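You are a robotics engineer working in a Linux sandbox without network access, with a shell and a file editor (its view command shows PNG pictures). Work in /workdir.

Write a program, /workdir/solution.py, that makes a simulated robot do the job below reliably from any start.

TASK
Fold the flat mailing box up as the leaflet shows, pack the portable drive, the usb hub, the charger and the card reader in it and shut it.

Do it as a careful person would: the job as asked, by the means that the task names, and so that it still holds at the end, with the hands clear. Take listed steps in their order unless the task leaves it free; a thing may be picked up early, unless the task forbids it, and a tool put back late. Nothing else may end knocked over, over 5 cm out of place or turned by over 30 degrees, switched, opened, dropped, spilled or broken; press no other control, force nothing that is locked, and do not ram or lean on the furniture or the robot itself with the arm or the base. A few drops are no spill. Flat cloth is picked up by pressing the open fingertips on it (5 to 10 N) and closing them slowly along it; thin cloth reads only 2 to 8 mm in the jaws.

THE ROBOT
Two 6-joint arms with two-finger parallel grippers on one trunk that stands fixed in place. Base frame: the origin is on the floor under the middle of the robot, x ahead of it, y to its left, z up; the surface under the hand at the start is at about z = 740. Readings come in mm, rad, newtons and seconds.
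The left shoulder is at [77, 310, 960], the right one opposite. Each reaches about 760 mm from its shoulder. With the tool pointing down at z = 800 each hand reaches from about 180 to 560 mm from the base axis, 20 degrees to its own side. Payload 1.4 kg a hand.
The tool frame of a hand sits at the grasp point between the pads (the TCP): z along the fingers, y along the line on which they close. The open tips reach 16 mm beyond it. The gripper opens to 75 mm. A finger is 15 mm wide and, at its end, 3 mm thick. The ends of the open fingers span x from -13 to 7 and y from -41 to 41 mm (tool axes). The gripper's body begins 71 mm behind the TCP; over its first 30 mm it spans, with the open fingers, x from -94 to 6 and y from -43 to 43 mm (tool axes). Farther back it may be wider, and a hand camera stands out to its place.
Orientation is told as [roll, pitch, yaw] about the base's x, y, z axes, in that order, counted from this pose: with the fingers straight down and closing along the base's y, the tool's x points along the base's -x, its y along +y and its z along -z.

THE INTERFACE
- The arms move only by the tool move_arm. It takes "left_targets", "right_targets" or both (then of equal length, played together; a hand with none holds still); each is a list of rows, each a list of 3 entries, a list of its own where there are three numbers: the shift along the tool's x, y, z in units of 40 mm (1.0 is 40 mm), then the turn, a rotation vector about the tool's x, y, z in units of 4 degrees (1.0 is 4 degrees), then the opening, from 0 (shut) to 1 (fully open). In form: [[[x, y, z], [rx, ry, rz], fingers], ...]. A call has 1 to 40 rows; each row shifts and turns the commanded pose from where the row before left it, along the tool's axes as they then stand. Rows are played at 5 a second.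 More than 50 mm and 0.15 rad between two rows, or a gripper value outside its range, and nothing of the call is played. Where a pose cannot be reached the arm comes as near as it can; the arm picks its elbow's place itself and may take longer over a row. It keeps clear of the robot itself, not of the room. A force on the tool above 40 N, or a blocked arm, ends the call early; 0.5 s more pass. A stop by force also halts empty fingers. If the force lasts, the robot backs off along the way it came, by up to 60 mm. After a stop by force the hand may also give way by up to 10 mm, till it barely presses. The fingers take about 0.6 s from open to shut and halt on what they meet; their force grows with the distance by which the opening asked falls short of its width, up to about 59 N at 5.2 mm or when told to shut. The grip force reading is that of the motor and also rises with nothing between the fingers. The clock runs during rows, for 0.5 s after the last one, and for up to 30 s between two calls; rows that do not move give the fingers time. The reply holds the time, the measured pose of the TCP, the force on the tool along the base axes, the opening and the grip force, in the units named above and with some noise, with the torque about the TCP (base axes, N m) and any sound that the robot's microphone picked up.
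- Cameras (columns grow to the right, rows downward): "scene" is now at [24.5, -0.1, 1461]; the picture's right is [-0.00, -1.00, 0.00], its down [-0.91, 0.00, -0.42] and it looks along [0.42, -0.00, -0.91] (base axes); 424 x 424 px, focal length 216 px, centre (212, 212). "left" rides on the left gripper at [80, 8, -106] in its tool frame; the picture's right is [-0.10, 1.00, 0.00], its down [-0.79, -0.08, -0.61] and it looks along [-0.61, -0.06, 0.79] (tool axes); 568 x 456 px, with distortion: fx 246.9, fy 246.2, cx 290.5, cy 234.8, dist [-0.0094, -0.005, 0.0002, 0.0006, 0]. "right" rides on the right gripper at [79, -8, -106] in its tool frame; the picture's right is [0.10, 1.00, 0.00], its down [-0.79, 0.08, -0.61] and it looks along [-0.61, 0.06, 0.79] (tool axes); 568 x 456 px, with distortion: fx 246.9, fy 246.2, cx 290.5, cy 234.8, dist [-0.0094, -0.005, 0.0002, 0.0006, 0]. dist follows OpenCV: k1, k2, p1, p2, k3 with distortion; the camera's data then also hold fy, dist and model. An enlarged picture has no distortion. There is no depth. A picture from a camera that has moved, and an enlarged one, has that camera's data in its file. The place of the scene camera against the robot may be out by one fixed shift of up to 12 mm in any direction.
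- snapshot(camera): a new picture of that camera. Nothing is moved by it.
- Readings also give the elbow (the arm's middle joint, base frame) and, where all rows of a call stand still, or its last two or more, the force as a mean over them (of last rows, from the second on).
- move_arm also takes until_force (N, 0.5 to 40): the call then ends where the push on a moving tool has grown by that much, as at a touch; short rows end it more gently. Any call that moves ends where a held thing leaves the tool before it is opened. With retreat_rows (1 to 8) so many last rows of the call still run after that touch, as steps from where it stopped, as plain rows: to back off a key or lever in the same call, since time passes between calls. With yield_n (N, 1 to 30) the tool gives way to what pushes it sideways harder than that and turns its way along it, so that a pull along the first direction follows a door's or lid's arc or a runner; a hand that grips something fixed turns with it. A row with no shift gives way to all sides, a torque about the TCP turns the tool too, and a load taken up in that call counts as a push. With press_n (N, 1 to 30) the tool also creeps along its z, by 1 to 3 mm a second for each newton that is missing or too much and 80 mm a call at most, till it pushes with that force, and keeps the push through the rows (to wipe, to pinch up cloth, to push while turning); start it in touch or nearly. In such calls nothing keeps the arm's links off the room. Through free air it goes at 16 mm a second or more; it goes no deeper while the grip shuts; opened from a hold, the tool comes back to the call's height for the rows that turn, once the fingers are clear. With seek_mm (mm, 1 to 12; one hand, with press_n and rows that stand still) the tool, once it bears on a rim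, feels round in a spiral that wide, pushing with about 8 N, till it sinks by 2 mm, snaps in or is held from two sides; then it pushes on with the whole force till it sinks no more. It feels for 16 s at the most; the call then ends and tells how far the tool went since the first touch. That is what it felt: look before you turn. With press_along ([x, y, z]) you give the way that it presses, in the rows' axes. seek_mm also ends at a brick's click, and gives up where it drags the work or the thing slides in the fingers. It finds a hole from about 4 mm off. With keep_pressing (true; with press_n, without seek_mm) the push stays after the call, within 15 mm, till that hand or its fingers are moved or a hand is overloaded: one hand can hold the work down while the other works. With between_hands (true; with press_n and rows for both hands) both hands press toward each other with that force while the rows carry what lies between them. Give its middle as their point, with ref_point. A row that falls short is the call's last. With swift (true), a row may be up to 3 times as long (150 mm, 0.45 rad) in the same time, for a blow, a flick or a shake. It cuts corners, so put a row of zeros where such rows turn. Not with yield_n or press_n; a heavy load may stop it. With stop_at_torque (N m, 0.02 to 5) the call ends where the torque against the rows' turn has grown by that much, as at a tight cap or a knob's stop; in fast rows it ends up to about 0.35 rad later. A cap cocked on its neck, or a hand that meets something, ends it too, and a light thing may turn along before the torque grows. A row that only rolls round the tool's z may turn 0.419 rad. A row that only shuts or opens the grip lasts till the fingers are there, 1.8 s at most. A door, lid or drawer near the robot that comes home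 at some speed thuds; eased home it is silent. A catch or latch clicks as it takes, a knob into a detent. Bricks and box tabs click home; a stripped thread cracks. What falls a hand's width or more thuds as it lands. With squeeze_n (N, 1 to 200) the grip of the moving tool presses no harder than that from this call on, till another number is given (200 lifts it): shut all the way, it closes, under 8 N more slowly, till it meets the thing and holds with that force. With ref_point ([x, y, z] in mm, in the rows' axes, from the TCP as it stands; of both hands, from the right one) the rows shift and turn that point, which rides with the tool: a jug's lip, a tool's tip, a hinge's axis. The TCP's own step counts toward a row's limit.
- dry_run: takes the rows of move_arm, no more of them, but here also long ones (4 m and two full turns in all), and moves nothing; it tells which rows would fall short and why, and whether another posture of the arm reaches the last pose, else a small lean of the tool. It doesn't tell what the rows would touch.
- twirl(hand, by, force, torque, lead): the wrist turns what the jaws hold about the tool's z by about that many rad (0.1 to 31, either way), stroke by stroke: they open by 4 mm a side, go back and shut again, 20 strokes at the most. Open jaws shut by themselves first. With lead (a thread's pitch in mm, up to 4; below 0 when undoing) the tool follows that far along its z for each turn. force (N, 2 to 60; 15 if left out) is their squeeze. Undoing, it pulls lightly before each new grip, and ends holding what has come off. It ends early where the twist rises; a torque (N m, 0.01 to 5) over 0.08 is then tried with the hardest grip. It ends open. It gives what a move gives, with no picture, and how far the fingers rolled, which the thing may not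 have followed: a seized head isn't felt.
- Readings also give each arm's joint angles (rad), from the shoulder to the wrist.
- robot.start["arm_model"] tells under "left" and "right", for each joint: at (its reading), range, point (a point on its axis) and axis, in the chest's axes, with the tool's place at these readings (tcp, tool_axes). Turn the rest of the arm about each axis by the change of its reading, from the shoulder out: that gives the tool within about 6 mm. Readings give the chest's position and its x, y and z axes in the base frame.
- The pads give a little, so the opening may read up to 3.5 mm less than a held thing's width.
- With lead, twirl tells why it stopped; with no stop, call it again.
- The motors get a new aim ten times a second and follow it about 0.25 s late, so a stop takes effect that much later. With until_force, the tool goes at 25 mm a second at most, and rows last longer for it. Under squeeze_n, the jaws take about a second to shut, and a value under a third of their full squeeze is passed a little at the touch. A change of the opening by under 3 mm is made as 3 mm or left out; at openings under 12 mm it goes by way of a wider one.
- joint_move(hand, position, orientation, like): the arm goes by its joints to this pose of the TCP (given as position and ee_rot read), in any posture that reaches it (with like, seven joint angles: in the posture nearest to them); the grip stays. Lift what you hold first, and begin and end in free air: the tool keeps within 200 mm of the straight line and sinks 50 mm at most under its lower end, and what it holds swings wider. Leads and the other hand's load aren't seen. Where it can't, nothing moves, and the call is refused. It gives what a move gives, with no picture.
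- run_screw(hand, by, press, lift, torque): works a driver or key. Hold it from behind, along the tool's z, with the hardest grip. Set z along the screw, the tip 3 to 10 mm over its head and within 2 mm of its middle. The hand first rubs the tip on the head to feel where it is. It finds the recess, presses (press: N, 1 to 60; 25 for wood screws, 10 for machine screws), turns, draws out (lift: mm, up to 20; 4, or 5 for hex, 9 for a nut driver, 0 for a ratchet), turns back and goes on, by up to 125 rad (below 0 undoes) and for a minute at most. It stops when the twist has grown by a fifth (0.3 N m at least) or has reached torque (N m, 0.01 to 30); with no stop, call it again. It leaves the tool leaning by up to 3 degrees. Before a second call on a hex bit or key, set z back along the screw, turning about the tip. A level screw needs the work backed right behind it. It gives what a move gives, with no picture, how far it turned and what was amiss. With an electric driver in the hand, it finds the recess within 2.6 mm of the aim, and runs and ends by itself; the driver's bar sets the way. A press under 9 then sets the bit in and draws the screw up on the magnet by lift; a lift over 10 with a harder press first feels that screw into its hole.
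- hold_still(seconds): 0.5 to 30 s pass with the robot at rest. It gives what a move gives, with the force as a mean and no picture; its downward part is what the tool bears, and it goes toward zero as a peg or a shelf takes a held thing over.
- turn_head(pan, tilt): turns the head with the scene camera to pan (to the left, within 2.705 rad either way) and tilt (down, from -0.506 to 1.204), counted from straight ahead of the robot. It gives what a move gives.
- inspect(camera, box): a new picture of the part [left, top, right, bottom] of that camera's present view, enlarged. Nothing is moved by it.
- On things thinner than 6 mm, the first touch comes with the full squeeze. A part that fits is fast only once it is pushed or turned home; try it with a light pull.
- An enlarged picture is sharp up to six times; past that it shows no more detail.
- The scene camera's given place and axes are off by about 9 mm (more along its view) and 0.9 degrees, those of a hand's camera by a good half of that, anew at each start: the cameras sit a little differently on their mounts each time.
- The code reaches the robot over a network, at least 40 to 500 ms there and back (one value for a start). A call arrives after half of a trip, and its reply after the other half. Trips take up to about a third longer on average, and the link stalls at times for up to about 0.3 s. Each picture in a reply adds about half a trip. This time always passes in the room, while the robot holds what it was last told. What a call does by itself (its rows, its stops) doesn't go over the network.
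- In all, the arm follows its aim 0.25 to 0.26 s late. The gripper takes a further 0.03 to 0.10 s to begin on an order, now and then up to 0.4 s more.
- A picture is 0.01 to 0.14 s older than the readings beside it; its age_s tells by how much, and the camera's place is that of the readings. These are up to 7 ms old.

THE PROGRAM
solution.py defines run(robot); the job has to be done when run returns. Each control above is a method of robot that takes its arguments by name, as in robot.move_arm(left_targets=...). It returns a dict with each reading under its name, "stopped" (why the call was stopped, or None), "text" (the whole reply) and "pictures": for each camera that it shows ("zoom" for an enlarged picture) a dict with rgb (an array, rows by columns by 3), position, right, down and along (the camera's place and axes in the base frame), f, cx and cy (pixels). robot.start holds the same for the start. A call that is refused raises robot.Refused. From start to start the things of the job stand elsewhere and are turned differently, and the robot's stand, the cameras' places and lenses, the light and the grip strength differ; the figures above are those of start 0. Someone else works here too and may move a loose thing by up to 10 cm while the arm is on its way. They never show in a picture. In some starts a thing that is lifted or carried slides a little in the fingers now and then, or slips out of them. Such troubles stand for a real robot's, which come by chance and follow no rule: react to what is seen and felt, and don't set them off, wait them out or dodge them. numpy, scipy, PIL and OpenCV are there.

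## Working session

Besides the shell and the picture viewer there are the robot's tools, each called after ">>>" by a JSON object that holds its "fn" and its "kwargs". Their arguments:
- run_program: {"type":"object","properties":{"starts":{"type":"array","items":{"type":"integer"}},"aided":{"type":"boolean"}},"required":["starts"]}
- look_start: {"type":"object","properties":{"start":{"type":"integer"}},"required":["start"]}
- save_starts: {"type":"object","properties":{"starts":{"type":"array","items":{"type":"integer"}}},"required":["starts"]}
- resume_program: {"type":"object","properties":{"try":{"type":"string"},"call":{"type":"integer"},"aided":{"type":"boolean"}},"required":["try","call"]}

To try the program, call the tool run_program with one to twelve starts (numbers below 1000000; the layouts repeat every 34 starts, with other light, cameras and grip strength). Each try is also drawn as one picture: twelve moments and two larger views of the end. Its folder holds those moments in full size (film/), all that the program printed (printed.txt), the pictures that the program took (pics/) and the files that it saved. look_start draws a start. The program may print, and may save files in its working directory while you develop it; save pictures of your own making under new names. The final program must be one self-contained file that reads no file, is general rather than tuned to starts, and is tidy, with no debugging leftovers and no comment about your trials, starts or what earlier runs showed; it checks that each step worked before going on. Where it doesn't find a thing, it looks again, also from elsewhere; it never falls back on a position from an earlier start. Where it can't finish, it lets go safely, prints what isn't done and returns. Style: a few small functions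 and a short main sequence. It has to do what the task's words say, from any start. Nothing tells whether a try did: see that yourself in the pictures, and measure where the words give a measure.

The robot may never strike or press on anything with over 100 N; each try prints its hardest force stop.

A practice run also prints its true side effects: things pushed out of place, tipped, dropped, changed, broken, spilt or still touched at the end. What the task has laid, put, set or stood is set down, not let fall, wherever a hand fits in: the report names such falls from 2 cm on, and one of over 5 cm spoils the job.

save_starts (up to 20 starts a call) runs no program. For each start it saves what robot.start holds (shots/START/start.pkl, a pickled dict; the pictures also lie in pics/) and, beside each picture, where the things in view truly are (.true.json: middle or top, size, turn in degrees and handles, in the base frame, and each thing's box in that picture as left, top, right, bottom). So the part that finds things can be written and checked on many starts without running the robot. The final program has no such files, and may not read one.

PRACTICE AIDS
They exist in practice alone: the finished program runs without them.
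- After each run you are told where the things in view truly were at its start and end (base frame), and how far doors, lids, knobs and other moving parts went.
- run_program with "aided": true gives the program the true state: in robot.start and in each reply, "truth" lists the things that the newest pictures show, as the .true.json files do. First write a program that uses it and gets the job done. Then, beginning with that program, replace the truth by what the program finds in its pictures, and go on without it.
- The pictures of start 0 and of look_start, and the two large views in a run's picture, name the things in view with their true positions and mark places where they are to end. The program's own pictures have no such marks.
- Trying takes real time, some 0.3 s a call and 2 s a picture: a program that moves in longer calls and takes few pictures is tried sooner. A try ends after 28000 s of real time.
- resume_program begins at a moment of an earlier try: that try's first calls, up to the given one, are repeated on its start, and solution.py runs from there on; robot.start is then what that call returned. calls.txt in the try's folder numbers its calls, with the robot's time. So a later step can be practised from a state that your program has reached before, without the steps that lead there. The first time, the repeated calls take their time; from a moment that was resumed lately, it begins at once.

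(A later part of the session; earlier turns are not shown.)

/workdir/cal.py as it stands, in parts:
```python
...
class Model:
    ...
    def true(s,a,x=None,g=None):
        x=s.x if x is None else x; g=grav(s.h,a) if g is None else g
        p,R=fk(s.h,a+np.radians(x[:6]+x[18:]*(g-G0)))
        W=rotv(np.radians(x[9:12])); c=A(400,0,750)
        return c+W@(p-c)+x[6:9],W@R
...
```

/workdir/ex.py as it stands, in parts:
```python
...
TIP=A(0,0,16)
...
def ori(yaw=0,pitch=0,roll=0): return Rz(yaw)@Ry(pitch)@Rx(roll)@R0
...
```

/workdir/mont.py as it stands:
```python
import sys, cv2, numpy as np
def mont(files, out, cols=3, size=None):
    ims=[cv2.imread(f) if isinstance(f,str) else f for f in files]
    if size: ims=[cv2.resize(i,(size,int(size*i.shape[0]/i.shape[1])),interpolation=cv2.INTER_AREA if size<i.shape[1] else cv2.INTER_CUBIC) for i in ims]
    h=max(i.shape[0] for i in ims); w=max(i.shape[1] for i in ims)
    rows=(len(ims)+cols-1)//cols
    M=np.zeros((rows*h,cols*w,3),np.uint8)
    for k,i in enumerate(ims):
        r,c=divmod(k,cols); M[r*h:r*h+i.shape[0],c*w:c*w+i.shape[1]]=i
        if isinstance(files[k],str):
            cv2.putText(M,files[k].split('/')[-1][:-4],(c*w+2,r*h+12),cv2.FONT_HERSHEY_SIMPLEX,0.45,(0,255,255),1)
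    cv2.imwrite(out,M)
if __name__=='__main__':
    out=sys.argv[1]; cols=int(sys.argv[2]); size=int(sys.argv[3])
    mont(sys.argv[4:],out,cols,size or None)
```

```bash
cd /workdir && ls -la && cat lib.py && cat ex.py
```

```text
total 96
drwxr-xr-x  8 agent agent 4096 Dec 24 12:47 .
drwxr-xr-x 22 root  root  4096 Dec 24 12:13 ..
drwxr-xr-x  2 agent agent 4096 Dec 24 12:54 __pycache__
-rw-r--r--  1 agent agent 5151 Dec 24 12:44 cal.py
-rw-r--r--  1 agent agent 1056 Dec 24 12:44 cal0.pkl
-rw-r--r--  1 agent agent 1056 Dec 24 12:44 cal9.pkl
-rw-r--r--  1 agent agent 1042 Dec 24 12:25 dev.py
-rw-r--r--  1 agent agent 3725 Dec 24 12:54 ex.py
-rwxr-xr-x  1 agent agent  242 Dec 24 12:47 last.sh
-rw-r--r--  1 agent agent 4008 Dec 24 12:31 lib.py
-rw-r--r--  1 agent agent  847 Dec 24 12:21 mont.py
drwxr-xr-x  2 agent agent 4096 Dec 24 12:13 pics
drwxr-xr-x 14 agent agent 4096 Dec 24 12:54 runs
drwxr-xr-x 22 agent agent 4096 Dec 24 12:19 shots
-rw-r--r--  1 agent agent 1261 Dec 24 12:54 solution.py
drwxr-xr-x  3 agent agent 4096 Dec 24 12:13 start0
-rw-r--r--  1 agent agent  934 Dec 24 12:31 t1.py
-rw-r--r--  1 agent agent 1759 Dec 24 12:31 t2.py
-rw-r--r--  1 agent agent 1760 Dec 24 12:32 t3.py
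-rw-r--r--  1 agent agent  293 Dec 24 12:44 t4.py
drwxr-xr-x  2 agent agent 4096 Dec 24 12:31 tmp
-rw-r--r--  1 agent agent 4287 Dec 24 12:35 vis.py
import numpy as np, cv2, pickle
from scipy.spatial.transform import Rotation as Rot
R0=np.diag([-1.,1,-1])
np.set_printoptions(precision=1,suppress=True,linewidth=160)
def rotv(v): return Rot.from_rotvec(v).as_matrix()
def logr(R): return Rot.from_matrix(R).as_rotvec()
def Rx(d): return rotv([np.radians(d),0,0])
def Ry(d): return rotv([0,np.radians(d),0])
def Rz(d): return rotv([0,0,np.radians(d)])
def A(*x): return np.array(x,float)
def readpose(r,h):
    return np.array(r[h+'_position'],float), Rot.from_euler('xyz',r[h+'_ee_rot']).as_matrix()@R0
class Bot:
    def __init__(s,robot):
        s.robot=robot; s.r=robot.start; s.log=[]
        s.cmd={h:list(readpose(s.r,h))+[min(1,s.r[h+'_opening']/75)] for h in ('left','right')}
    def pose(s,h): return readpose(s.r,h)
    def rows(s,h,way):
        p,R,_=s.cmd[h]; out=[]
        for q,Q,g in way:
            out.append([(R.T@(q-p)/40).tolist(),(np.degrees(logr(R.T@Q))/4).tolist(),float(g)]); p,R=q,Q
        return out
    def play(s,ways,**kw):
        n=max(len(w) for w in ways.values())
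        ways={h:list(w)+[w[-1]]*(n-len(w)) for h,w in ways.items()}
        for i in range(0,n,40):
            s.r=s.robot.move_arm(**{h+'_targets':s.rows(h,w[i:i+40]) for h,w in ways.items()},**kw)
            for h,w in ways.items():
                s.cmd[h]=list(w[i:i+40][-1])
                if s.r['stopped']: s.cmd[h][:2]=s.pose(h)
            if s.r['stopped']: print('STOP',s.r['stopped']); break
        return s.r
    def line(s,h,p=None,R=None,g=None,step=35,turn=7.5,frm=None):
        p0,Q0,g0=frm or s.cmd[h]
        p=p0 if p is None else np.asarray(p,float); R=Q0 if R is None else R; g=g0 if g is None else g
        w=logr(Q0.T@R)
        n=max(1,int(np.ceil(max(np.linalg.norm(p-p0)/step,np.degrees(np.linalg.norm(w))/turn))))
        return [(p0+(p-p0)*k/n,Q0@rotv(w*k/n),g) for k in range(1,n+1)]
    def go(s,h,p=None,R=None,g=None,step=35,turn=7.5,**kw):
        return s.play({h:s.line(h,p,R,g,step,turn)},**kw)
    def snap(s,cam,tag=None,box=None):
        r=s.robot.inspect(camera=cam,box=box) if box else s.robot.snapshot(camera=cam)
        pic=r['pictures']['zoom' if box else cam]
        s.truth={t['name'].replace('flat mailing box ',''):t for t in r.get('truth',[])}
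        s.log.append(dict(tag=tag,cam=cam,pic=pic,read={k:v for k,v in s.r.items() if k not in('pictures','text','truth')},truth=s.truth,cmd={h:list(v) for h,v in s.cmd.items()}))
        return pic
    def save(s): pickle.dump(s.log,open('log.pkl','wb'))
    def show(s,h,tag=''):
        p,R=s.pose(h); print(tag,h[0],p,'cmd-p',s.cmd[h][0]-p,'dR',np.degrees(logr(s.cmd[h][1]@R.T)),'F',np.array(s.r[h+'_wrist_force']),'o',s.r[h+'_opening'])

# ---------------- kinematics
BASE={'left':A(60,300,960),'right':A(60,-300,960)}
LO=A(-2.5,-1.536,0.035,-1.536,-1.536,-2.059); HI=A(2.5,2.059,3.054,1.536,1.536,2.059)
def joints(r,h):
    q=r[h+'_joint angles']; s=1 if h=='left' else -1
    return A(-s*q[0],q[1],q[3],q[4],s*(q[5]-np.pi/2),s*q[6])
def fk(h,a,full=False):
    ex,ey,ez=np.eye(3); p=BASE[h].copy(); pts=[p]; axes=[ez]
    R=rotv(ez*a[0])
    for off,ax,ang in (((20,0,0),ey,a[1]),((0,0,264),ey,a[2]-np.pi/2),((245,0,60),ey,a[3]-np.pi/2),((0,0,-74),ex,a[4]),((0,0,0),ez,a[5])):
        p=p+R@off; pts.append(p); axes.append(R@ax); R=R@rotv(ax*ang)
    p=p+R@A(-44,0,-166.3)
    return (p,R@R0,np.array(pts),np.array(axes)) if full else (p,R@R0)
def ik(h,p,R):
    W=p-R@A(44,0,166.3)-BASE[h]
    a1=np.arctan2(W[1],W[0]); M=rotv([0,0,-a1])@R@R0
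    a5=np.arcsin(np.clip(-M[1,2],-1,1)); th=np.arctan2(M[0,2],M[2,2]); a6=np.arctan2(M[1,0],M[1,1])
    x=np.hypot(W[0],W[1])-20+74*np.sin(th); z=W[2]+74*np.cos(th)
    d=np.hypot(x,z); L1,L2=264,np.hypot(245,60)
    c=(d*d-L1*L1-L2*L2)/(2*L1*L2); bend=np.arccos(np.clip(c,-1,1))
    a2=np.arctan2(x,z)-np.arctan2(L2*np.sin(bend),L1+L2*np.cos(bend))
    a3=bend+np.arctan2(60,245)
    a=A(a1,a2,a3,th-a2-a3+np.pi,a5,a6)
    return a,min((a-LO).min(),(HI-a).min(),bend-0.25 if c<1 else -0.25-(c-1))
from cal import *
BAND=np.radians([0.25,0.7,0.5,0.35,0.35,0.3])
TIP=A(0,0,16)
class Rig(Bot):
    """poses are those of the fingertip, in the box frame (u ahead, v left, w up from the table)"""
    def __init__(s,robot,cal):
        super().__init__(robot); D=pickle.load(open(cal,'rb'))
        s.box=D['box'].copy(); s.M={h:D[h] for h in SIGN}; s.fric={h:np.zeros(6) for h in SIGN}
        s.aim={h:(*s.tip(h),s.cmd[h][2]) for h in SIGN}; s.last={h:ik(h,*s.pose(h))[0] for h in SIGN}
        s.T={}
    def frame(s): return A(s.box[0],s.box[1],TABLE),Rz(s.box[2])
    def tip(s,h):
        p,R=s.M[h].true(ik(h,*s.pose(h))[0]); o,B=s.frame()
        return B.T@(p+R@TIP-o),B.T@R
    def solve(s,h,p,R):
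        o,B=s.frame(); return s.M[h].command(o+B@(p-R@TIP),B@R)
    def seg(s,h,p=None,R=None,g=None,step=30,turn=6,frm=None):
        return s.line(h,p,R,g,step,turn,frm or s.aim[h])
    def path(s,h,*pts,step=30,turn=6):
        w=[s.aim[h]]
        for q in pts:
            q=q if isinstance(q,tuple) else (q,)
            w+=s.seg(h,*q,step=step,turn=turn,frm=w[-1])
        return w[1:]
    def run(s,ways,comp=1,**kw):
        out={}
        for h,w in ways.items():
            o=[]
            for p,R,g in w:
                a,m=s.solve(h,p,R)
                if m<0.02: raise RuntimeError(f'{h} cannot reach {p} {np.degrees(a)}')
                s.fric[h]=np.clip(s.fric[h]+4*(a-s.last[h]),-BAND,BAND); s.last[h]=a
                o.append((*fk(h,a+comp*s.fric[h]),g))
            out[h]=o; s.aim[h]=w[-1]
        r=s.play(out,**kw)
        if r['stopped']:
            for h in ways: s.aim[h]=(*s.tip(h),s.aim[h][2]); s.last[h]=ik(h,*s.pose(h))[0]; s.fric[h]=np.zeros(6)
        return r
    def move(s,h,*pts,step=30,turn=6,**kw): return s.run({h:s.path(h,*pts,step=step,turn=turn)},**kw)
    def jmove(s,**tg):
        ways={}
        for h,(p,R,g) in tg.items():
            a,m=s.solve(h,A(*p),R)
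            if m<0.02: raise RuntimeError(f'{h} cannot reach {p} {np.degrees(a)}')
            ways[h]=jway(s,h,a,g); s.aim[h]=(A(*p),R,g); s.last[h]=a; s.fric[h]=np.zeros(6)
        return s.play(ways)
    def park(s,*hs):
        s.play({h:jway(s,h,park_joints(h)) for h in hs})
        for h in hs: s.aim[h]=(*s.tip(h),s.cmd[h][2]); s.last[h]=park_joints(h); s.fric[h]=np.zeros(6)
    def ang(s):
        T={t['name'].replace('flat mailing box ',''):t for t in s.r.get('truth',[])}; s.T=T
        sh=lambda n:''.join(w[0] for w in n.split()).upper()
        o=' '.join(f"{sh(n)}={t['now']:.0f}" for n,t in sorted(T.items()) if 'now' in t and abs(t['now'])>0.6)
        t=T.get('flat mailing box')
        return o+(f" | {t['centre'][0]:.0f},{t['centre'][1]:.0f},{t['centre'][2]:.0f} y{t['yaw']+90:.0f} t{t['tilt']}" if t else '')
    def say(s,h,tag=''):
        p,R=s.tip(h); o,B=s.frame(); snd=[f'{k}:{v}' for k,v in s.r.items() if 'sound' in k or 'hear' in k]
        print(tag,h[0],p,'lag',s.aim[h][0]-p,'F',(B.T@s.r[h+'_wrist_force']).round(),s.ang(),*snd)
    def top(s,tag=None,c=(20,0,20),r=62):
        if not hasattr(s,'scam'): s.scam=s.snap('scene')
        o,B=s.frame(); q=proj(s.scam,*campose(s.scam),o+B@A(*c))
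        return s.snap('scene',tag,[int(q[0]-r),int(q[1]-r),int(q[0]+r),int(q[1]+r)])
def ori(yaw=0,pitch=0,roll=0): return Rz(yaw)@Ry(pitch)@Rx(roll)@R0
def sync(b):
    """practice only: follow the true box"""
    b.ang(); t=b.T.get('flat mailing box')
    if t is None: return
    now=A(t['centre'][0],t['centre'][1],t['yaw']+90)
    if not hasattr(b,'t0'): b.t0=now; b.box0=b.box.copy(); return
    setbox(b,b.box0+now-b.t0)
def setbox(b,new):
    o,B=b.frame(); b.box=A(*new); o2,B2=b.frame()
    for h in SIGN:
        p,R,g=b.aim[h]; b.aim[h]=(B2.T@(o+B@p-o2),B2.T@B@R,g)
```

```bash
cd /workdir && cat vis.py && cat cal.py && cat solution.py && cat runs/007_start0/solution.py
```

```text
from lib import *
from scipy.optimize import least_squares
from scipy.ndimage import map_coordinates
HALF=[(289,0),(289,82),(251,91.5),(251,98),(245,98),(231,134.5),(165,134.5),(152,127),(139,118),(129.5,109.5),(124,102),(123,98),(122,105),(122,135),(104,145),(69,145),(69,146.7),(-69,146.7),(-69,145),(-108,145),(-127.5,134),(-127.5,103.5),(-118,102.5),(-118,98.5),(-165,96),(-165,0)]
def samples(poly,step=4,minlen=9,skip=()):
    P=[];N=[];I=[]
    for i,(a,b) in enumerate(zip(poly[:-1],poly[1:])):
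        a=A(*a);b=A(*b);L=np.linalg.norm(b-a)
        if L<minlen or i in skip: continue
        t=(b-a)/L
        for s in np.linspace(2.5,L-2.5,max(2,int(L/step))):
            P.append(a+t*s);N.append([t[1],-t[0]]);I.append(i)
    return np.array(P),np.array(N),np.array(I)
def blank_edges():
    P,N,I=samples(HALF)
    m=A(1,-1)
    P=np.r_[P,P*m];N=np.r_[N,N*m];I=np.r_[I,I]
    for sg in (1,-1):
        pass
    return np.c_[P,np.zeros(len(P))],np.c_[N,np.zeros(len(P))],I
def campose(pic):
    R=np.array([pic['right'],pic['down'],pic['along']],float).T
    U,_,Vt=np.linalg.svd(R); return np.array(pic['position'],float),U@Vt
def proj(pic,c,R,X):
    d=(X-c)@R; z=np.maximum(d[...,2],1); x=d[...,0]/z; y=d[...,1]/z
    if 'dist' in pic:
        k1,k2,p1,p2,k3=pic['dist']; r2=np.minimum(x*x+y*y,4); s=1+k1*r2+k2*r2*r2+k3*r2**3
        x,y=x*s+2*p1*x*y+p2*(r2+2*x*x), y*s+p1*(r2+2*y*y)+2*p2*x*y
    return np.stack([pic['cx']+pic['f']*x-0.5,pic['cy']+pic.get('fy',pic['f'])*y-0.5],-1)
def chroma(pic):
    if 'ch' not in pic:
        im=cv2.GaussianBlur(pic['rgb'].astype(np.float32),(0,0),0.8)+1
        pic['ch']=np.log(im[...,0]/im[...,1]); pic['lum']=im.mean(2)
    return pic['ch'],pic['lum']
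def look(img,q): return map_coordinates(img,[q[...,1],q[...,0]],order=1,mode='constant',cval=np.nan)
def find_edges(pic,q,n,rng,w=3):
    ch,lum=chroma(pic)
    t=np.arange(-rng-w-1,rng+w+1.01,0.5)
    tang=n[:,::-1]*[1,-1]
    pts=q[:,None]+n[:,None]*t[:,None]
    C=np.mean([look(ch,pts+tang[:,None]*k) for k in(-1.5,0,1.5)],0); L=look(lum,pts)
    k=int(2*w); ker=np.r_[-np.ones(k),0,np.ones(k)]/k
    from scipy.ndimage import convolve1d,minimum_filter1d,maximum_filter1d
    G=convolve1d(np.nan_to_num(C),ker,axis=1)
    L=np.nan_to_num(L)
    ok=minimum_filter1d(L,2*k+3,axis=1)>0.6*maximum_filter1d(L,2*k+3,axis=1)
    ok&=minimum_filter1d(L,2*k+3,axis=1)>45
    G=np.where(ok&(np.abs(t)<=rng)&(G<0.2),G,0)
    j=np.argmax(G*(1-0.3*(t/rng)**2),1); r=np.arange(len(q)); g=G[r,j]
    j=np.clip(j,1,len(t)-2); a,b,c=G[r,j-1],G[r,j],G[r,j+1]
    sub=np.clip(0.5*(a-c)/np.minimum(a-2*b+c,-1e-9),-1,1)*((a>0)&(c>0))
    return t[j]+sub*0.5,g
def pnp(pic,c,R,X,N,sched=(30,20,10,5,3)):
    c0,Ra=c.copy(),R.copy(); x=np.zeros(6)
    cam=lambda x:(c0+x[:3],rotv(x[3:]/200)@Ra)
    for rng in sched:
        q=proj(pic,*cam(x),X); t=proj(pic,*cam(x),X+np.cross([0,0,1],N))-q
        n=t[:,::-1]*[1,-1]; n/=np.linalg.norm(n,axis=1)[:,None]+1e-9
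        n*=np.sign(((proj(pic,*cam(x),X+N)-q)*n).sum(1))[:,None]
        d,g=find_edges(pic,q,n,rng); ok=g>0.055
        tgt=q+n*d[:,None]
        f=lambda x:np.r_[((proj(pic,*cam(x),X[ok])-tgt[ok])*n[ok]).sum(1),x/30]
        s=least_squares(f,x,loss='cauchy',f_scale=max(0.7,rng/5)); x=s.x
    res=f(x)[:-6]
    return cam(x),ok,res,tgt,n

def mount_of(pic,p,R):
    c,Rc=campose(pic); return R.T@(c-p),R.T@Rc
def find_tip(pic,mount,y):
    """pixel of the end of the finger whose middle is at tool y"""
    guess=proj(pic,*mount,A(6,y,16)); root=proj(pic,*mount,A(6,y+np.sign(y)*2.2,-8))
    d=(guess-root)/np.linalg.norm(guess-root); e=A(-d[1],d[0])
    s,t=np.meshgrid(np.arange(-45,28,0.25),np.arange(-30,30,0.25),indexing='ij')
    img=look(cv2.GaussianBlur(pic['rgb'][...,0].astype(np.float32),(0,0),0.5),guess+s[...,None]*d+t[...,None]*e)
    dark,light=np.percentile(img[:40],15),np.median(img[-100:])
    if light<1.7*dark: return None
    n,lab=cv2.connectedComponents((img<(dark+light)/2).astype(np.uint8))
    k=np.bincount(lab[0],minlength=n)[1:]
    if not len(k) or k.max()==0: return None
    m=lab==k.argmax()+1
    w=m.sum(1); top=np.nonzero(w>=8)[0].max()
    if top>len(w)-8 or top<40 or w[top-20]>50 or w[top-39]>70: return None
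    rows=slice(top-14,top-4)
    return guess+d*s[top,0]+e*t[rows][m[rows]].mean()
from vis import *
TABLE=740.; THICK=2.6
SIGN={'left':1,'right':-1}; OTHER={'left':'right','right':'left'}
def grav(h,a):
    p,R,pts,axes=fk(h,a,True)
    ms=[(1.4,(pts[1]+pts[2])/2,1),(1.0,(pts[2]+pts[3])/2,2),(0.45,(pts[3]+pts[4])/2,3),(0.4,pts[4]+R[:,2]*10,4),(0.75,p+R@A(-30,0,-95),5)]
    t=np.zeros(6)
    for m,c,j in ms:
        t[:j+1]+=(axes[:j+1]*np.cross(c-pts[:j+1],[0,0,-9.81*m])).sum(1)/1000
    return t
G0=A(0,10,5,0,0,0)
SIG=np.r_[[2,2,2,6,6,6],[30,30,30],[1,1,1],[5,5,6],[.8,.8,.8],[0.01,.15,.3,1,1,1]]
class Model:
    def __init__(s,h): s.h=h; s.x=np.zeros(24); s.mount0=None
    def true(s,a,x=None,g=None):
        x=s.x if x is None else x; g=grav(s.h,a) if g is None else g
        p,R=fk(s.h,a+np.radians(x[:6]+x[18:]*(g-G0)))
        W=rotv(np.radians(x[9:12])); c=A(400,0,750)
        return c+W@(p-c)+x[6:9],W@R
    def command(s,p,R):
        x=s.x; W=rotv(np.radians(x[9:12])); c=A(400,0,750)
        at,m=ik(s.h,c+W.T@(p-c-x[6:9]),W.T@R)
        a=at-np.radians(x[:6]+x[18:]*(grav(s.h,at)-G0))
        return a,(min((a-LO).min(),(HI-a).min(),a[2]-0.45) if m>-0.2 else m)
    def mount(s,x=None):
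        x=s.x if x is None else x
        return s.mount0[0]+x[12:15],rotv(np.radians(x[15:18]))@s.mount0[1]
    def camera(s,a,x=None,g=None):
        p,R=s.true(a,x,g); c,Q=s.mount(x); return p+R@c,R@Q
    def fit(s,views,tips):
        def f(x):
            r=[x/SIG]
            for v in views:
                r.append(((proj(v['pic'],*s.camera(v['a'],x,v['g']),v['X'])-v['q'])*v['n']).sum(1)*np.sqrt(10/len(v['X']))/0.7)
            if tips:
                r.append((proj(views[0]['pic'],*s.mount(x),A([6,-38.6,16],[6,38.6,16]))-np.median(tips,0)).ravel()/0.15)
            return np.concatenate(r)
        s.x=least_squares(f,s.x,x_scale=SIG,max_nfev=12).x
        return f(s.x)
def outline(box):
    P,N,_=blank_edges(); Rb=Rz(box[2]); return P@Rb.T+A(box[0],box[1],TABLE+THICK),N@Rb.T
def find_blank(pic):
    ch,lum=chroma(pic); cell=4
    x,y=np.meshgrid(np.arange(0,950,cell),np.arange(-550,550,cell),indexing='ij')
    q=proj(pic,*campose(pic),np.stack([x,y,0*x+TABLE],-1))
    C=look(ch,q); near=(x>250)&(x<700)&(abs(y)<330)
    table=np.nanpercentile(C[near],30)
    C=np.nan_to_num(np.clip((C-table)/0.1,0,1),nan=0).astype(np.float32)
    poly=np.r_[HALF,A(*HALF)[::-1]*[1,-1]]; best=(-1e9,)
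    for yaw in range(-60,61,2):
        m=np.zeros((171,171),np.uint8); cv2.fillPoly(m,[np.int32(np.round((poly@Rz(yaw)[:2,:2].T)[:,::-1]/cell+85))],1)
        ring=cv2.dilate(m,np.ones((11,11)))-m; inner=m-cv2.erode(m,np.ones((11,11)))
        S=cv2.filter2D(C,-1,np.float32(0.5*m/m.sum()+0.5*inner/inner.sum()-ring/ring.sum()),borderType=cv2.BORDER_CONSTANT)
        i=np.unravel_index(S.argmax(),S.shape); best=max(best,(S[i],x[i],y[i],yaw))
    return best[0],A(*best[1:])
def coarse(pic,c,R,X,N):
    """turn the camera so that the outline lies on the card's edges"""
    ch,lum=chroma(pic); ch=cv2.GaussianBlur(ch,(0,0),2); ch=np.where(cv2.erode(lum,np.ones((5,5)))>50,ch,np.nan); best=(-1,R)
    for roll in range(-9,10,3):
      for a in np.arange(-13,13.1,1.3):
        Qs=[R@rotv(np.radians([a,b,roll])) for b in np.arange(-13,13.1,1.3)]
        d=np.array([look(ch,proj(pic,c,Q,(X-9*N)[::3]))-look(ch,proj(pic,c,Q,(X+9*N)[::3])) for Q in Qs])
        sc=np.nansum(np.where(d<0.2,np.clip(d,-0.05,0.1),0),1)
        if sc.max()>best[0]: best=(sc.max(),Qs[sc.argmax()])
    return best[1]
def jway(b,h,a1,g=None,rate=0.075):
    a0,_=ik(h,*b.cmd[h][:2]); g=b.cmd[h][2] if g is None else g
    n=int(np.abs(a1-a0).max()/rate)+1
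    while True:
        w=[(*fk(h,a0+(a1-a0)*k/n),g) for k in range(0,n+1)]
        if all(np.linalg.norm(u[0]-v[0])<45 and np.linalg.norm(logr(u[1].T@v[1]))<0.14 for u,v in zip(w,w[1:])): return w[1:]
        n+=1
def park_joints(h): return ik(h,A(250,SIGN[h]*390,985),Rz(SIGN[h]*20)@R0)[0]
def view(b,M,h,box,first):
    pic=b.snap(h,tag='cal'); a=ik(h,*b.pose(h))[0]
    if M.mount0 is None: M.mount0=mount_of(pic,*b.pose(h))
    X,N=outline(box); c,R=M.camera(a)
    if first: R=coarse(pic,c,R,X,N)
    cam,ok,res,tgt,n=pnp(pic,c,R,X,N,(20,12,6,3))
    idx=np.nonzero(ok)[0][abs(res)<1.2]
    tips=[find_tip(pic,M.mount0,y) for y in (-39,39)]
    return dict(pic=pic,a=a,g=grav(h,a),X=X[idx],q=tgt[idx],n=n[idx],cam=cam,good=len(idx)>90 and len(idx)>0.8*ok.sum(),tips=None if tips[0] is None or tips[1] is None else np.array(tips))
def locate(b):
    b.play({h:jway(b,h,park_joints(h),1) for h in SIGN})
    b.robot.turn_head(pan=0,tilt=1.0)
    pic=b.snap('scene',tag='start'); sc,box=find_blank(pic)
    X,N=outline(box); q=proj(pic,*campose(pic),X); lo,hi=q.min(0),q.max(0); r=(hi-lo).max()/2+10; m=(lo+hi)/2
    z=b.snap('scene',tag='blank',box=[int(m[0]-r),int(m[1]-r),int(m[0]+r),int(m[1]+r)])
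    c0,Q0=campose(z)
    (c,Q),ok,res,tgt,n=pnp(z,c0,Q0,X,N,(10,6,3))
    f=lambda x:((proj(z,c0,Q0,outline(x)[0][ok])-tgt[ok])*n[ok]).sum(1)
    box=least_squares(f,box,loss='cauchy').x
    (c,Q),ok,res,tgt,n=pnp(z,c0,Q0,*outline(box),(6,3))
    print('blank',round(sc,2),box,ok.sum(),np.median(abs(res)).round(2),c-c0,np.degrees(logr(Q@Q0.T)))
    return box,(c-c0,Q@Q0.T)
import sys; sys.path.insert(0,'/workdir')
from ex import *
def run(robot):
    b=Rig(robot,'/workdir/cal0.pkl')
    robot.turn_head(pan=0,tilt=1.0)
    RL=ori(0,0,-25)
    b.jmove(left=((20,70,60),RL,0),right=((0,-158,60),ori(),0))
    b.top(); b.move('left'and'left',A(20,70,50)); sync(b)
    b.move('left',A(20,70,12),A(20,70,-35),step=15); b.say('left')
    for name,R,g,push,st in (('pad5',ori(0,0,5),1,20,1),('pad15',ori(0,0,15),1,20,1),('pad30',ori(0,0,30),1,20,1),('roll5',ori(0,0,5),0,30,1)):
        print(name,push,st); sync(b)
        off=R@A(0,37.5,0) if g else A(0,-3,0)
        P=lambda v,z:A(0,v,z)+off
        v0=-146.7
        b.move('right',(P(v0-10,60),R,g))
        b.move('right',P(v0-5,12),P(v0-5,-3),step=10); z=b.tip('right')[0][2]-off[2]
        b.move('right',P(v0-5,z-1),P(v0+push,z-2),step=4); b.say('right',round(z,1))
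        b.snap('right')
        for dz in (3,6,10,15,22):
            b.move('right',P(v0+push,z+dz),step=st); b.say('right')
            if b.T['right side']['now']<2 and dz>8: break
        b.move('right',P(-170,25),step=8); b.say('right','off')
        if b.T['right side']['now']>2:
            b.move('right',A(0,-170,70),(A(0,-100,70),ori(),0),A(0,-125,40),A(0,-135,-2),A(0,-135,40)); b.say('right','flat')
import sys; sys.path.insert(0,'/workdir')
from cal import *
def run(robot):
    b=Bot(robot)
    box,sc=locate(b)
    rng=np.random.default_rng(2); out={'box':box}
    for h in ('right','left'):
        M=Model(h); V=[]; sg=SIGN[h]; poses=[]
        X,N=outline(box)
        while len(poses)<22:
            k=len(poses)
            p=A(box[0],box[1],0)+Rz(box[2])@A(rng.uniform(-60,120),rng.uniform(-110,110),rng.uniform(820,880))
            R=Rz(rng.uniform(-110,110)-sg*30)@Ry(rng.uniform(-25,30))@Rx(rng.uniform(-30,30))@R0
            a,m=ik(h,p,R); c=p+R@A(80,0,-106)
            if m<0.2 or c[0]<220 or p[0]<290: continue
            d=(X-c)@R@Ry(-37); vis=(d[:,2]>0)&(abs(d[:,1]/d[:,2])<1.0)&(d[:,0]/d[:,2]>-0.25)&(d[:,0]/d[:,2]<0.85)
            if vis.sum()<(230 if k==0 else 170): continue
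            poses.append(a)
        poses=poses[:1]+sorted(poses[1:],key=lambda a:a[5])
        for k in (3,10,17):
            for s in (1,-1): poses+=[('via',poses[k]+s*0.05),poses[k]]
        for k,a in enumerate(poses):
            if isinstance(a,tuple): b.play({h:jway(b,h,a[1])}); continue
            w=jway(b,h,a); b.play({h:w+w[-1:]*2})
            v=view(b,M,h,box,len(V)<2); v['k']=k; v['acmd']=a
            if v['good']:
                V.append(v)
                if len(V)<5: M.fit(V,[v['tips'] for v in V if v['tips'] is not None])
            else: print('bad',k,len(v['X']))
        b.play({h:jway(b,h,park_joints(h))})
        out[h]=(V,M.mount0)
    pickle.dump(out,open('cal.pkl','wb'))
```

View /workdir/start0/pics/000_scene.png

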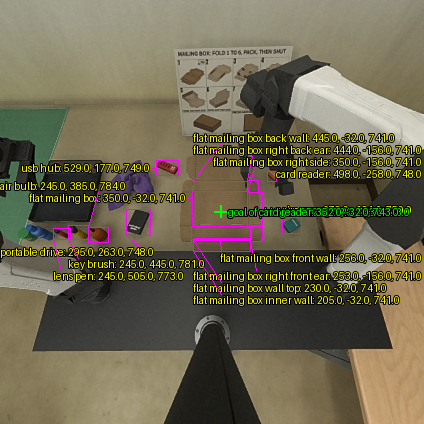

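```bash
cd /workdir && ls runs runs/011_start0 runs/011_start0/pics && cat runs/011_start0/printed.txt && cat last.sh && python3 -c "
import json
d=json.load(open('shots/0/pics/000_scene.true.json'))
for t in (d if isinstance(d,list) else d['things']): print(t)
"
```

```text
runs:
002_start0
003_start0
004_start0
005_start0
005_start8
006_start0
007_start0
007_start9
008_start0
009_start0
010_start0
011_start0

runs/011_start0:
calls.txt
film
film.png
pics
printed.txt
solution.py

runs/011_start0/pics:
000_left.json
000_left.png
000_right.json
000_right.png
000_scene.json
000_scene.png
003_scene.json
003_scene.png
004_zoom.json
004_zoom.png
011_right.json
011_right.png
021_right.json
021_right.png
033_right.json
033_right.png
043_right.json
043_right.png
 l [23.2 58.8  2.4] lag [ -3.2  11.2 -37.4] F [-2.  6. 16.]  | 355,-45,741 y0 t0
pad5 20 1
1.2 r [  -1.4 -106.2    2.8] lag [ 1.4 16.9 -0.4] F [-1. -6.  3.]  | 355,-45,741 y0 t0
 r [  -1.1 -106.     4.4] lag [ 1.1 16.6  3.1] F [ 1. -4. -1.] RS=2 | 355,-45,741 y0 t0
 r [  -1.1 -106.     6.5] lag [ 1.1 16.6  4. ] F [ 1. -4. -3.] RS=5 | 355,-45,741 y0 t0
 r [ -3.6 -92.5  13.9] lag [3.6 3.2 0.6] F [-1. -1. -1.]  | 355,-45,741 y0 t0
off r [  -2.9 -134.2   27.2] lag [2.9 1.5 1.1] F [ 1.  2. -0.]  | 355,-45,741 y0 t0
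pad15 20 1
2.0 r [  -0.7 -107.6    9.2] lag [ 0.7 17.1  0.4] F [-0. -6.  3.]  | 355,-46,741 y0 t0
 r [  -0.9 -107.3   10.3] lag [ 0.9 16.8  4.4] F [ 1. -4. -1.] RS=1 | 355,-46,741 y0 t0
 r [  -0.7 -107.3   11.3] lag [ 0.7 16.8  6.4] F [ 1. -5. -2.] RS=2 | 355,-46,741 y0 t0
 r [  -0.6 -107.7   14.6] lag [ 0.6 17.2  7.1] F [ 0. -2. -2.] RS=6 | 355,-46,741 y0 t0
 r [  0.9 -93.3  25.5] lag [-0.9  2.9  1.2] F [-1. -1. -1.]  | 355,-46,741 y0 t0
off r [  -3.  -134.5   33. ] lag [3.  0.8 1.7] F [ 1.  1. -0.]  | 355,-46,741 y0 t0
pad30 20 1
2.3 r [   0.1 -115.3   19. ] lag [-0.1 21.   0. ] F [-1. -8. 11.]  | 355,-46,741 y0 t0
 r [   0.8 -110.6   19.9] lag [-0.8 16.4  4.2] F [ 1. -4. -0.]  | 355,-46,741 y0 t0
 r [   0.9 -110.6   20. ] lag [-0.9 16.4  7.1] F [ 0. -4. -2.]  | 355,-46,741 y0 t0
 r [ -1.4 -97.7  28.3] lag [1.4 3.4 2.7] F [ 0. -1. -2.] RS=1 | 355,-46,741 y0 t0
off r [   0.2 -138.6   42.8] lag [-0.2  1.1  1. ] F [-1.  1. -1.] RS=1 | 355,-46,741 y0 t0
roll5 30 1
1.0 r [  -0.3 -146.     1.1] lag [ 0.3 26.3 -2.1] F [ 0. -6.  3.]  | 355,-47,741 y0 t0
 r [  -0.1 -146.     1.8] lag [ 0.1 26.3  2.2] F [ 1. -6. -1.]  | 355,-47,741 y0 t0
 r [   0.2 -145.8    3.3] lag [-0.2 26.1  3.6] F [ 1. -5. -2.] RS=2 | 355,-47,741 y0 t0
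 r [  -0.  -145.7    6.2] lag [ 0.  26.   4.7] F [-0. -5. -2.] RS=6 | 355,-47,741 y0 t0
 r [   0.  -145.2    9. ] lag [-0.  25.5  6.9] F [ 0. -5. -2.] RS=10 | 355,-47,742 y0 t0
 r [   0.5 -120.7   21.7] lag [-0.5  1.   1.3] F [ 1.  0. -1.]  | 355,-47,741 y0 t0
off r [  -0.8 -174.2   23.3] lag [0.8 1.2 1.7] F [ 1.  1. -0.]  | 355,-47,741 y0 t0
#!/bin/bash
# last.sh [cols size] : montage of the newest run's pictures
d=$(ls -d runs/* | tail -1); python3 mont.py tmp/a.png ${1:-4} ${2:-400} $(ls $d/pics/*.png | grep -v /000_ | tail -n ${3:-16}); echo $d; head -n ${4:-0} $d/printed.txt
{'name': 'flat mailing box', 'centre': [350.0, -32.0, 741.0], 'size': [203.0, 143.0, 3.0], 'yaw': -90.0, 'tilt': 0, 'foot_top_z': [740.0, 743.0], 'box': [192, 191, 249, 226]}
{'name': 'portable drive', 'centre': [295.0, 263.0, 748.0], 'size': [54.0, 84.0, 17.0], 'yaw': -107.0, 'tilt': 0, 'foot_top_z': [740.0, 757.0], 'box': [126, 209, 150, 235]}
{'name': 'flat mailing box inside', 'top': [352.0, -32.0, 743.0], 'size': [176.0, 106.0], 'yaw': -90.0}
{'name': 'usb hub', 'centre': [529.0, 177.0, 749.0], 'size': [32.0, 86.0, 18.0], 'yaw': -27.0, 'tilt': 0, 'foot_top_z': [740.0, 758.0], 'box': [156, 160, 178, 175]}
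{'name': 'charger', 'centre': [278.0, -281.0, 750.0], 'size': [40.0, 52.0, 20.0], 'yaw': 28.0, 'tilt': 0, 'foot_top_z': [740.0, 760.0], 'box': [282, 217, 301, 233]}
{'name': 'card reader', 'centre': [498.0, -258.0, 748.0], 'size': [40.0, 66.0, 16.0], 'yaw': -143.0, 'tilt': 0, 'foot_top_z': [740.0, 756.0], 'box': [267, 171, 276, 181]}
{'name': 'key brush', 'centre': [245.0, 445.0, 781.0], 'size': [24.0, 24.0, 83.0], 'yaw': -90.0, 'tilt': 0, 'foot_top_z': [740.0, 823.0], 'box': [68, 225, 88, 239]}
{'name': 'lens pen', 'centre': [245.0, 505.0, 773.0], 'size': [16.0, 16.0, 66.0], 'yaw': -90.0, 'tilt': 0, 'foot_top_z': [740.0, 806.0], 'box': [53, 228, 70, 239]}
{'name': 'flat mailing box right side', 'centre': [350.0, -156.0, 741.0], 'moves': 'turns', 'axis': [-1.0, 0.0, 0.0], 'pivot': [350.0, -133.0, 741.0], 'now': 0.0, 'shut_open': [90.0, 0.0], 'box': [247, 192, 262, 226]}
{'name': 'flat mailing box right front ear', 'centre': [253.0, -156.0, 741.0], 'handles': [[231.0, -151.0, 741.0]], 'moves': 'turns', 'axis': [0.0, 1.0, 0.0], 'pivot': [282.0, -156.0, 741.0], 'now': -0.0, 'shut_open': [90.0, 0.0], 'box': [250, 225, 262, 241]}
{'name': 'air bulb', 'centre': [245.0, 385.0, 784.0], 'size': [42.0, 42.0, 88.0], 'yaw': -90.0, 'tilt': 0, 'foot_top_z': [740.0, 828.0], 'box': [88, 227, 108, 242]}
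{'name': 'flat mailing box front wall', 'centre': [256.0, -32.0, 741.0], 'moves': 'turns', 'axis': [0.0, 1.0, 0.0], 'pivot': [279.0, -32.0, 741.0], 'now': -0.0, 'shut_open': [90.0, 0.0], 'box': [191, 226, 251, 239]}
{'name': 'flat mailing box wall top', 'centre': [230.0, -32.0, 741.0], 'moves': 'turns', 'axis': [0.0, 1.0, 0.0], 'pivot': [234.0, -32.0, 741.0], 'now': -0.0, 'shut_open': [90.0, 0.0], 'box': [193, 238, 250, 240]}
{'name': 'flat mailing box inner wall', 'centre': [205.0, -32.0, 741.0], 'handles': [[191.0, -32.0, 741.0]], 'moves': 'turns', 'axis': [0.0, 1.0, 0.0], 'pivot': [227.0, -32.0, 741.0], 'now': 0.0, 'shut_open': [90.0, 0.0], 'box': [193, 240, 250, 251]}
{'name': 'flat mailing box right back ear', 'centre': [444.0, -156.0, 741.0], 'handles': [[463.0, -152.0, 741.0]], 'moves': 'turns', 'axis': [0.0, -1.0, 0.0], 'pivot': [418.0, -157.0, 741.0], 'now': 0.0, 'shut_open': [90.0, 0.0], 'box': [247, 180, 258, 192]}
{'name': 'flat mailing box back wall', 'centre': [445.0, -32.0, 741.0], 'moves': 'turns', 'axis': [0.0, -1.0, 0.0], 'pivot': [422.0, -32.0, 741.0], 'now': -0.0, 'shut_open': [90.0, 0.0], 'box': [193, 181, 247, 191]}
```

```bash
cd /workdir && cat > t5.py <<'E'
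from ex import *
import json,glob
for s in range(20):
    d=json.load(open(f'shots/{s}/pics/000_scene.true.json')); d=d if isinstance(d,list) else d['things']
    T={t['name']:t for t in d}; t=T.get('flat mailing box')
    print(s,t and (t['centre'][:2],t['yaw']+90),[(n[:5],T[n]['centre'][:2]) for n in ('portable drive','usb hub','charger','card reader') if n in T])
D=pickle.load(open('cal0.pkl','rb')); print(D['box'],D['left'].x,D['right'].x,sep='\n')
def comp(h,a,K):
    p,R,pts,ax=fk(h,a,True); tip=p+R@TIP
    J=np.cross(ax,tip-pts)
    return J.T@np.diag(1/K/1000)@J
for K in (A(80,80,80,10,10,10),A(80,80,80,40,10,10),A(80,80,80,40,15,15)):
    a,_=ik('left',A(373,28,757),ori(0,0,-25)); C=comp('left',a,K); print(C@A(-2,6,16), 'want 3.2 -11.2 37.4')
    a,_=ik('right',A(350,-178,757),ori(0,0,5)); C=comp('right',a,K); print(C@A(0,-5.5,-2), 'want 0 -26 -5')
E
python3 t5.py
```

```text
0 ([350.0, -32.0], 0.0) [('porta', [295.0, 263.0]), ('usb h', [529.0, 177.0]), ('charg', [278.0, -281.0]), ('card ', [498.0, -258.0])]
1 ([379.0, 31.0], -3.0) [('porta', [301.0, 248.0]), ('usb h', [391.0, 274.0]), ('charg', [383.0, -193.0]), ('card ', [550.0, -190.0])]
2 ([443.0, -112.0], 8.0) [('porta', [369.0, 210.0]), ('usb h', [612.0, 113.0]), ('charg', [606.0, -281.0]), ('card ', [329.0, -325.0])]
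3 ([348.0, 3.0], 24.0) [('porta', [285.0, 271.0]), ('usb h', [583.0, 273.0]), ('charg', [342.0, -235.0]), ('card ', [574.0, -212.0])]
4 ([389.0, -38.0], -12.0) [('porta', [432.0, 165.0]), ('usb h', [597.0, 131.0]), ('charg', [307.0, -280.0]), ('card ', [395.0, -334.0])]
5 ([388.0, -51.0], -8.0) [('porta', [416.0, 201.0]), ('usb h', [665.0, 155.0]), ('charg', [440.0, -249.0]), ('card ', [304.0, -256.0])]
6 ([384.0, -73.0], 14.0) [('porta', [390.0, 150.0]), ('usb h', [615.0, 173.0]), ('charg', [485.0, -332.0]), ('card ', [593.0, -279.0])]
7 ([451.0, -150.0], 5.0) [('porta', [338.0, 90.0]), ('usb h', [635.0, 104.0]), ('charg', [346.0, -340.0]), ('card ', [501.0, -372.0])]
8 ([381.0, -24.0], 7.0) [('porta', [389.0, 167.0]), ('usb h', [576.0, 190.0]), ('charg', [422.0, -274.0]), ('card ', [549.0, -229.0])]
9 ([419.0, 22.0], -30.0) [('porta', [367.0, 247.0]), ('usb h', [573.0, 193.0]), ('charg', [293.0, -268.0]), ('card ', [467.0, -271.0])]
10 ([342.0, -123.0], 27.0) [('porta', [321.0, 105.0]), ('usb h', [197.0, 65.0]), ('charg', [240.0, -370.0]), ('card ', [490.0, -347.0])]
11 ([454.0, 2.0], -26.0) [('porta', [349.0, 231.0]), ('usb h', [572.0, 215.0]), ('charg', [327.0, -245.0]), ('card ', [476.0, -279.0])]
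12 ([356.0, -35.0], 25.0) [('porta', [334.0, 253.0]), ('usb h', [273.0, 155.0]), ('charg', [300.0, -246.0]), ('card ', [609.0, -214.0])]
13 ([476.0, -56.0], -23.0) [('porta', [370.0, 134.0]), ('usb h', [629.0, 132.0]), ('charg', [471.0, -308.0]), ('card ', [605.0, -327.0])]
14 ([426.0, -61.0], -14.0) [('porta', [348.0, 201.0]), ('usb h', [674.0, 106.0]), ('charg', [433.0, -282.0]), ('card ', [714.0, -245.0])]
15 ([317.0, 21.0], -13.0) [('porta', [298.0, 230.0]), ('usb h', [450.0, 219.0]), ('charg', [370.0, -261.0]), ('card ', [460.0, -225.0])]
16 ([451.0, -26.0], 26.0) [('porta', [436.0, 188.0]), ('usb h', [301.0, 152.0]), ('charg', [313.0, -242.0]), ('card ', [446.0, -269.0])]
17 ([449.0, 10.0], 4.0) [('porta', [434.0, 242.0]), ('usb h', [649.0, 206.0]), ('charg', [385.0, -172.0]), ('card ', [557.0, -185.0])]
18 ([451.0, 35.0], 20.0) [('porta', [352.0, 307.0]), ('usb h', [566.0, 262.0]), ('charg', [339.0, -225.0]), ('card ', [517.0, -178.0])]
19 ([327.0, -24.0], 0.0) [('porta', [318.0, 226.0]), ('usb h', [558.0, 197.0]), ('charg', [281.0, -231.0]), ('card ', [452.0, -226.0])]
[371.  -32.2   0.2]
[ 0.3  0.5  0.6 -8.  -0.9  4.1 -7.3  3.4 10.4 -0.1 -1.5  0.1  3.8  0.4 -3.1 -0.1  0.1  0.3  0.   0.1 -0.2  0.4  1.   2.3]
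[-0.2  0.6  0.7 -1.2  0.6  0.8 22.7  1.2  7.1 -0.  -0.6  0.1 -4.3 -4.2 -0.9  0.3 -0.6  0.3 -0.   0.   0.   0.5  1.5  0.3]
[-2.4 -5.8 34.5] want 3.2 -11.2 37.4
[ -8.5 -29.4  -7. ] want 0 -26 -5
[ 10.9 -13.3  35.5] want 3.2 -11.2 37.4
[ -1.9 -27.3  -8. ] want 0 -26 -5
[13.4 -9.8 33.2] want 3.2 -11.2 37.4
[ -3.8 -21.2  -7. ] want 0 -26 -5
```

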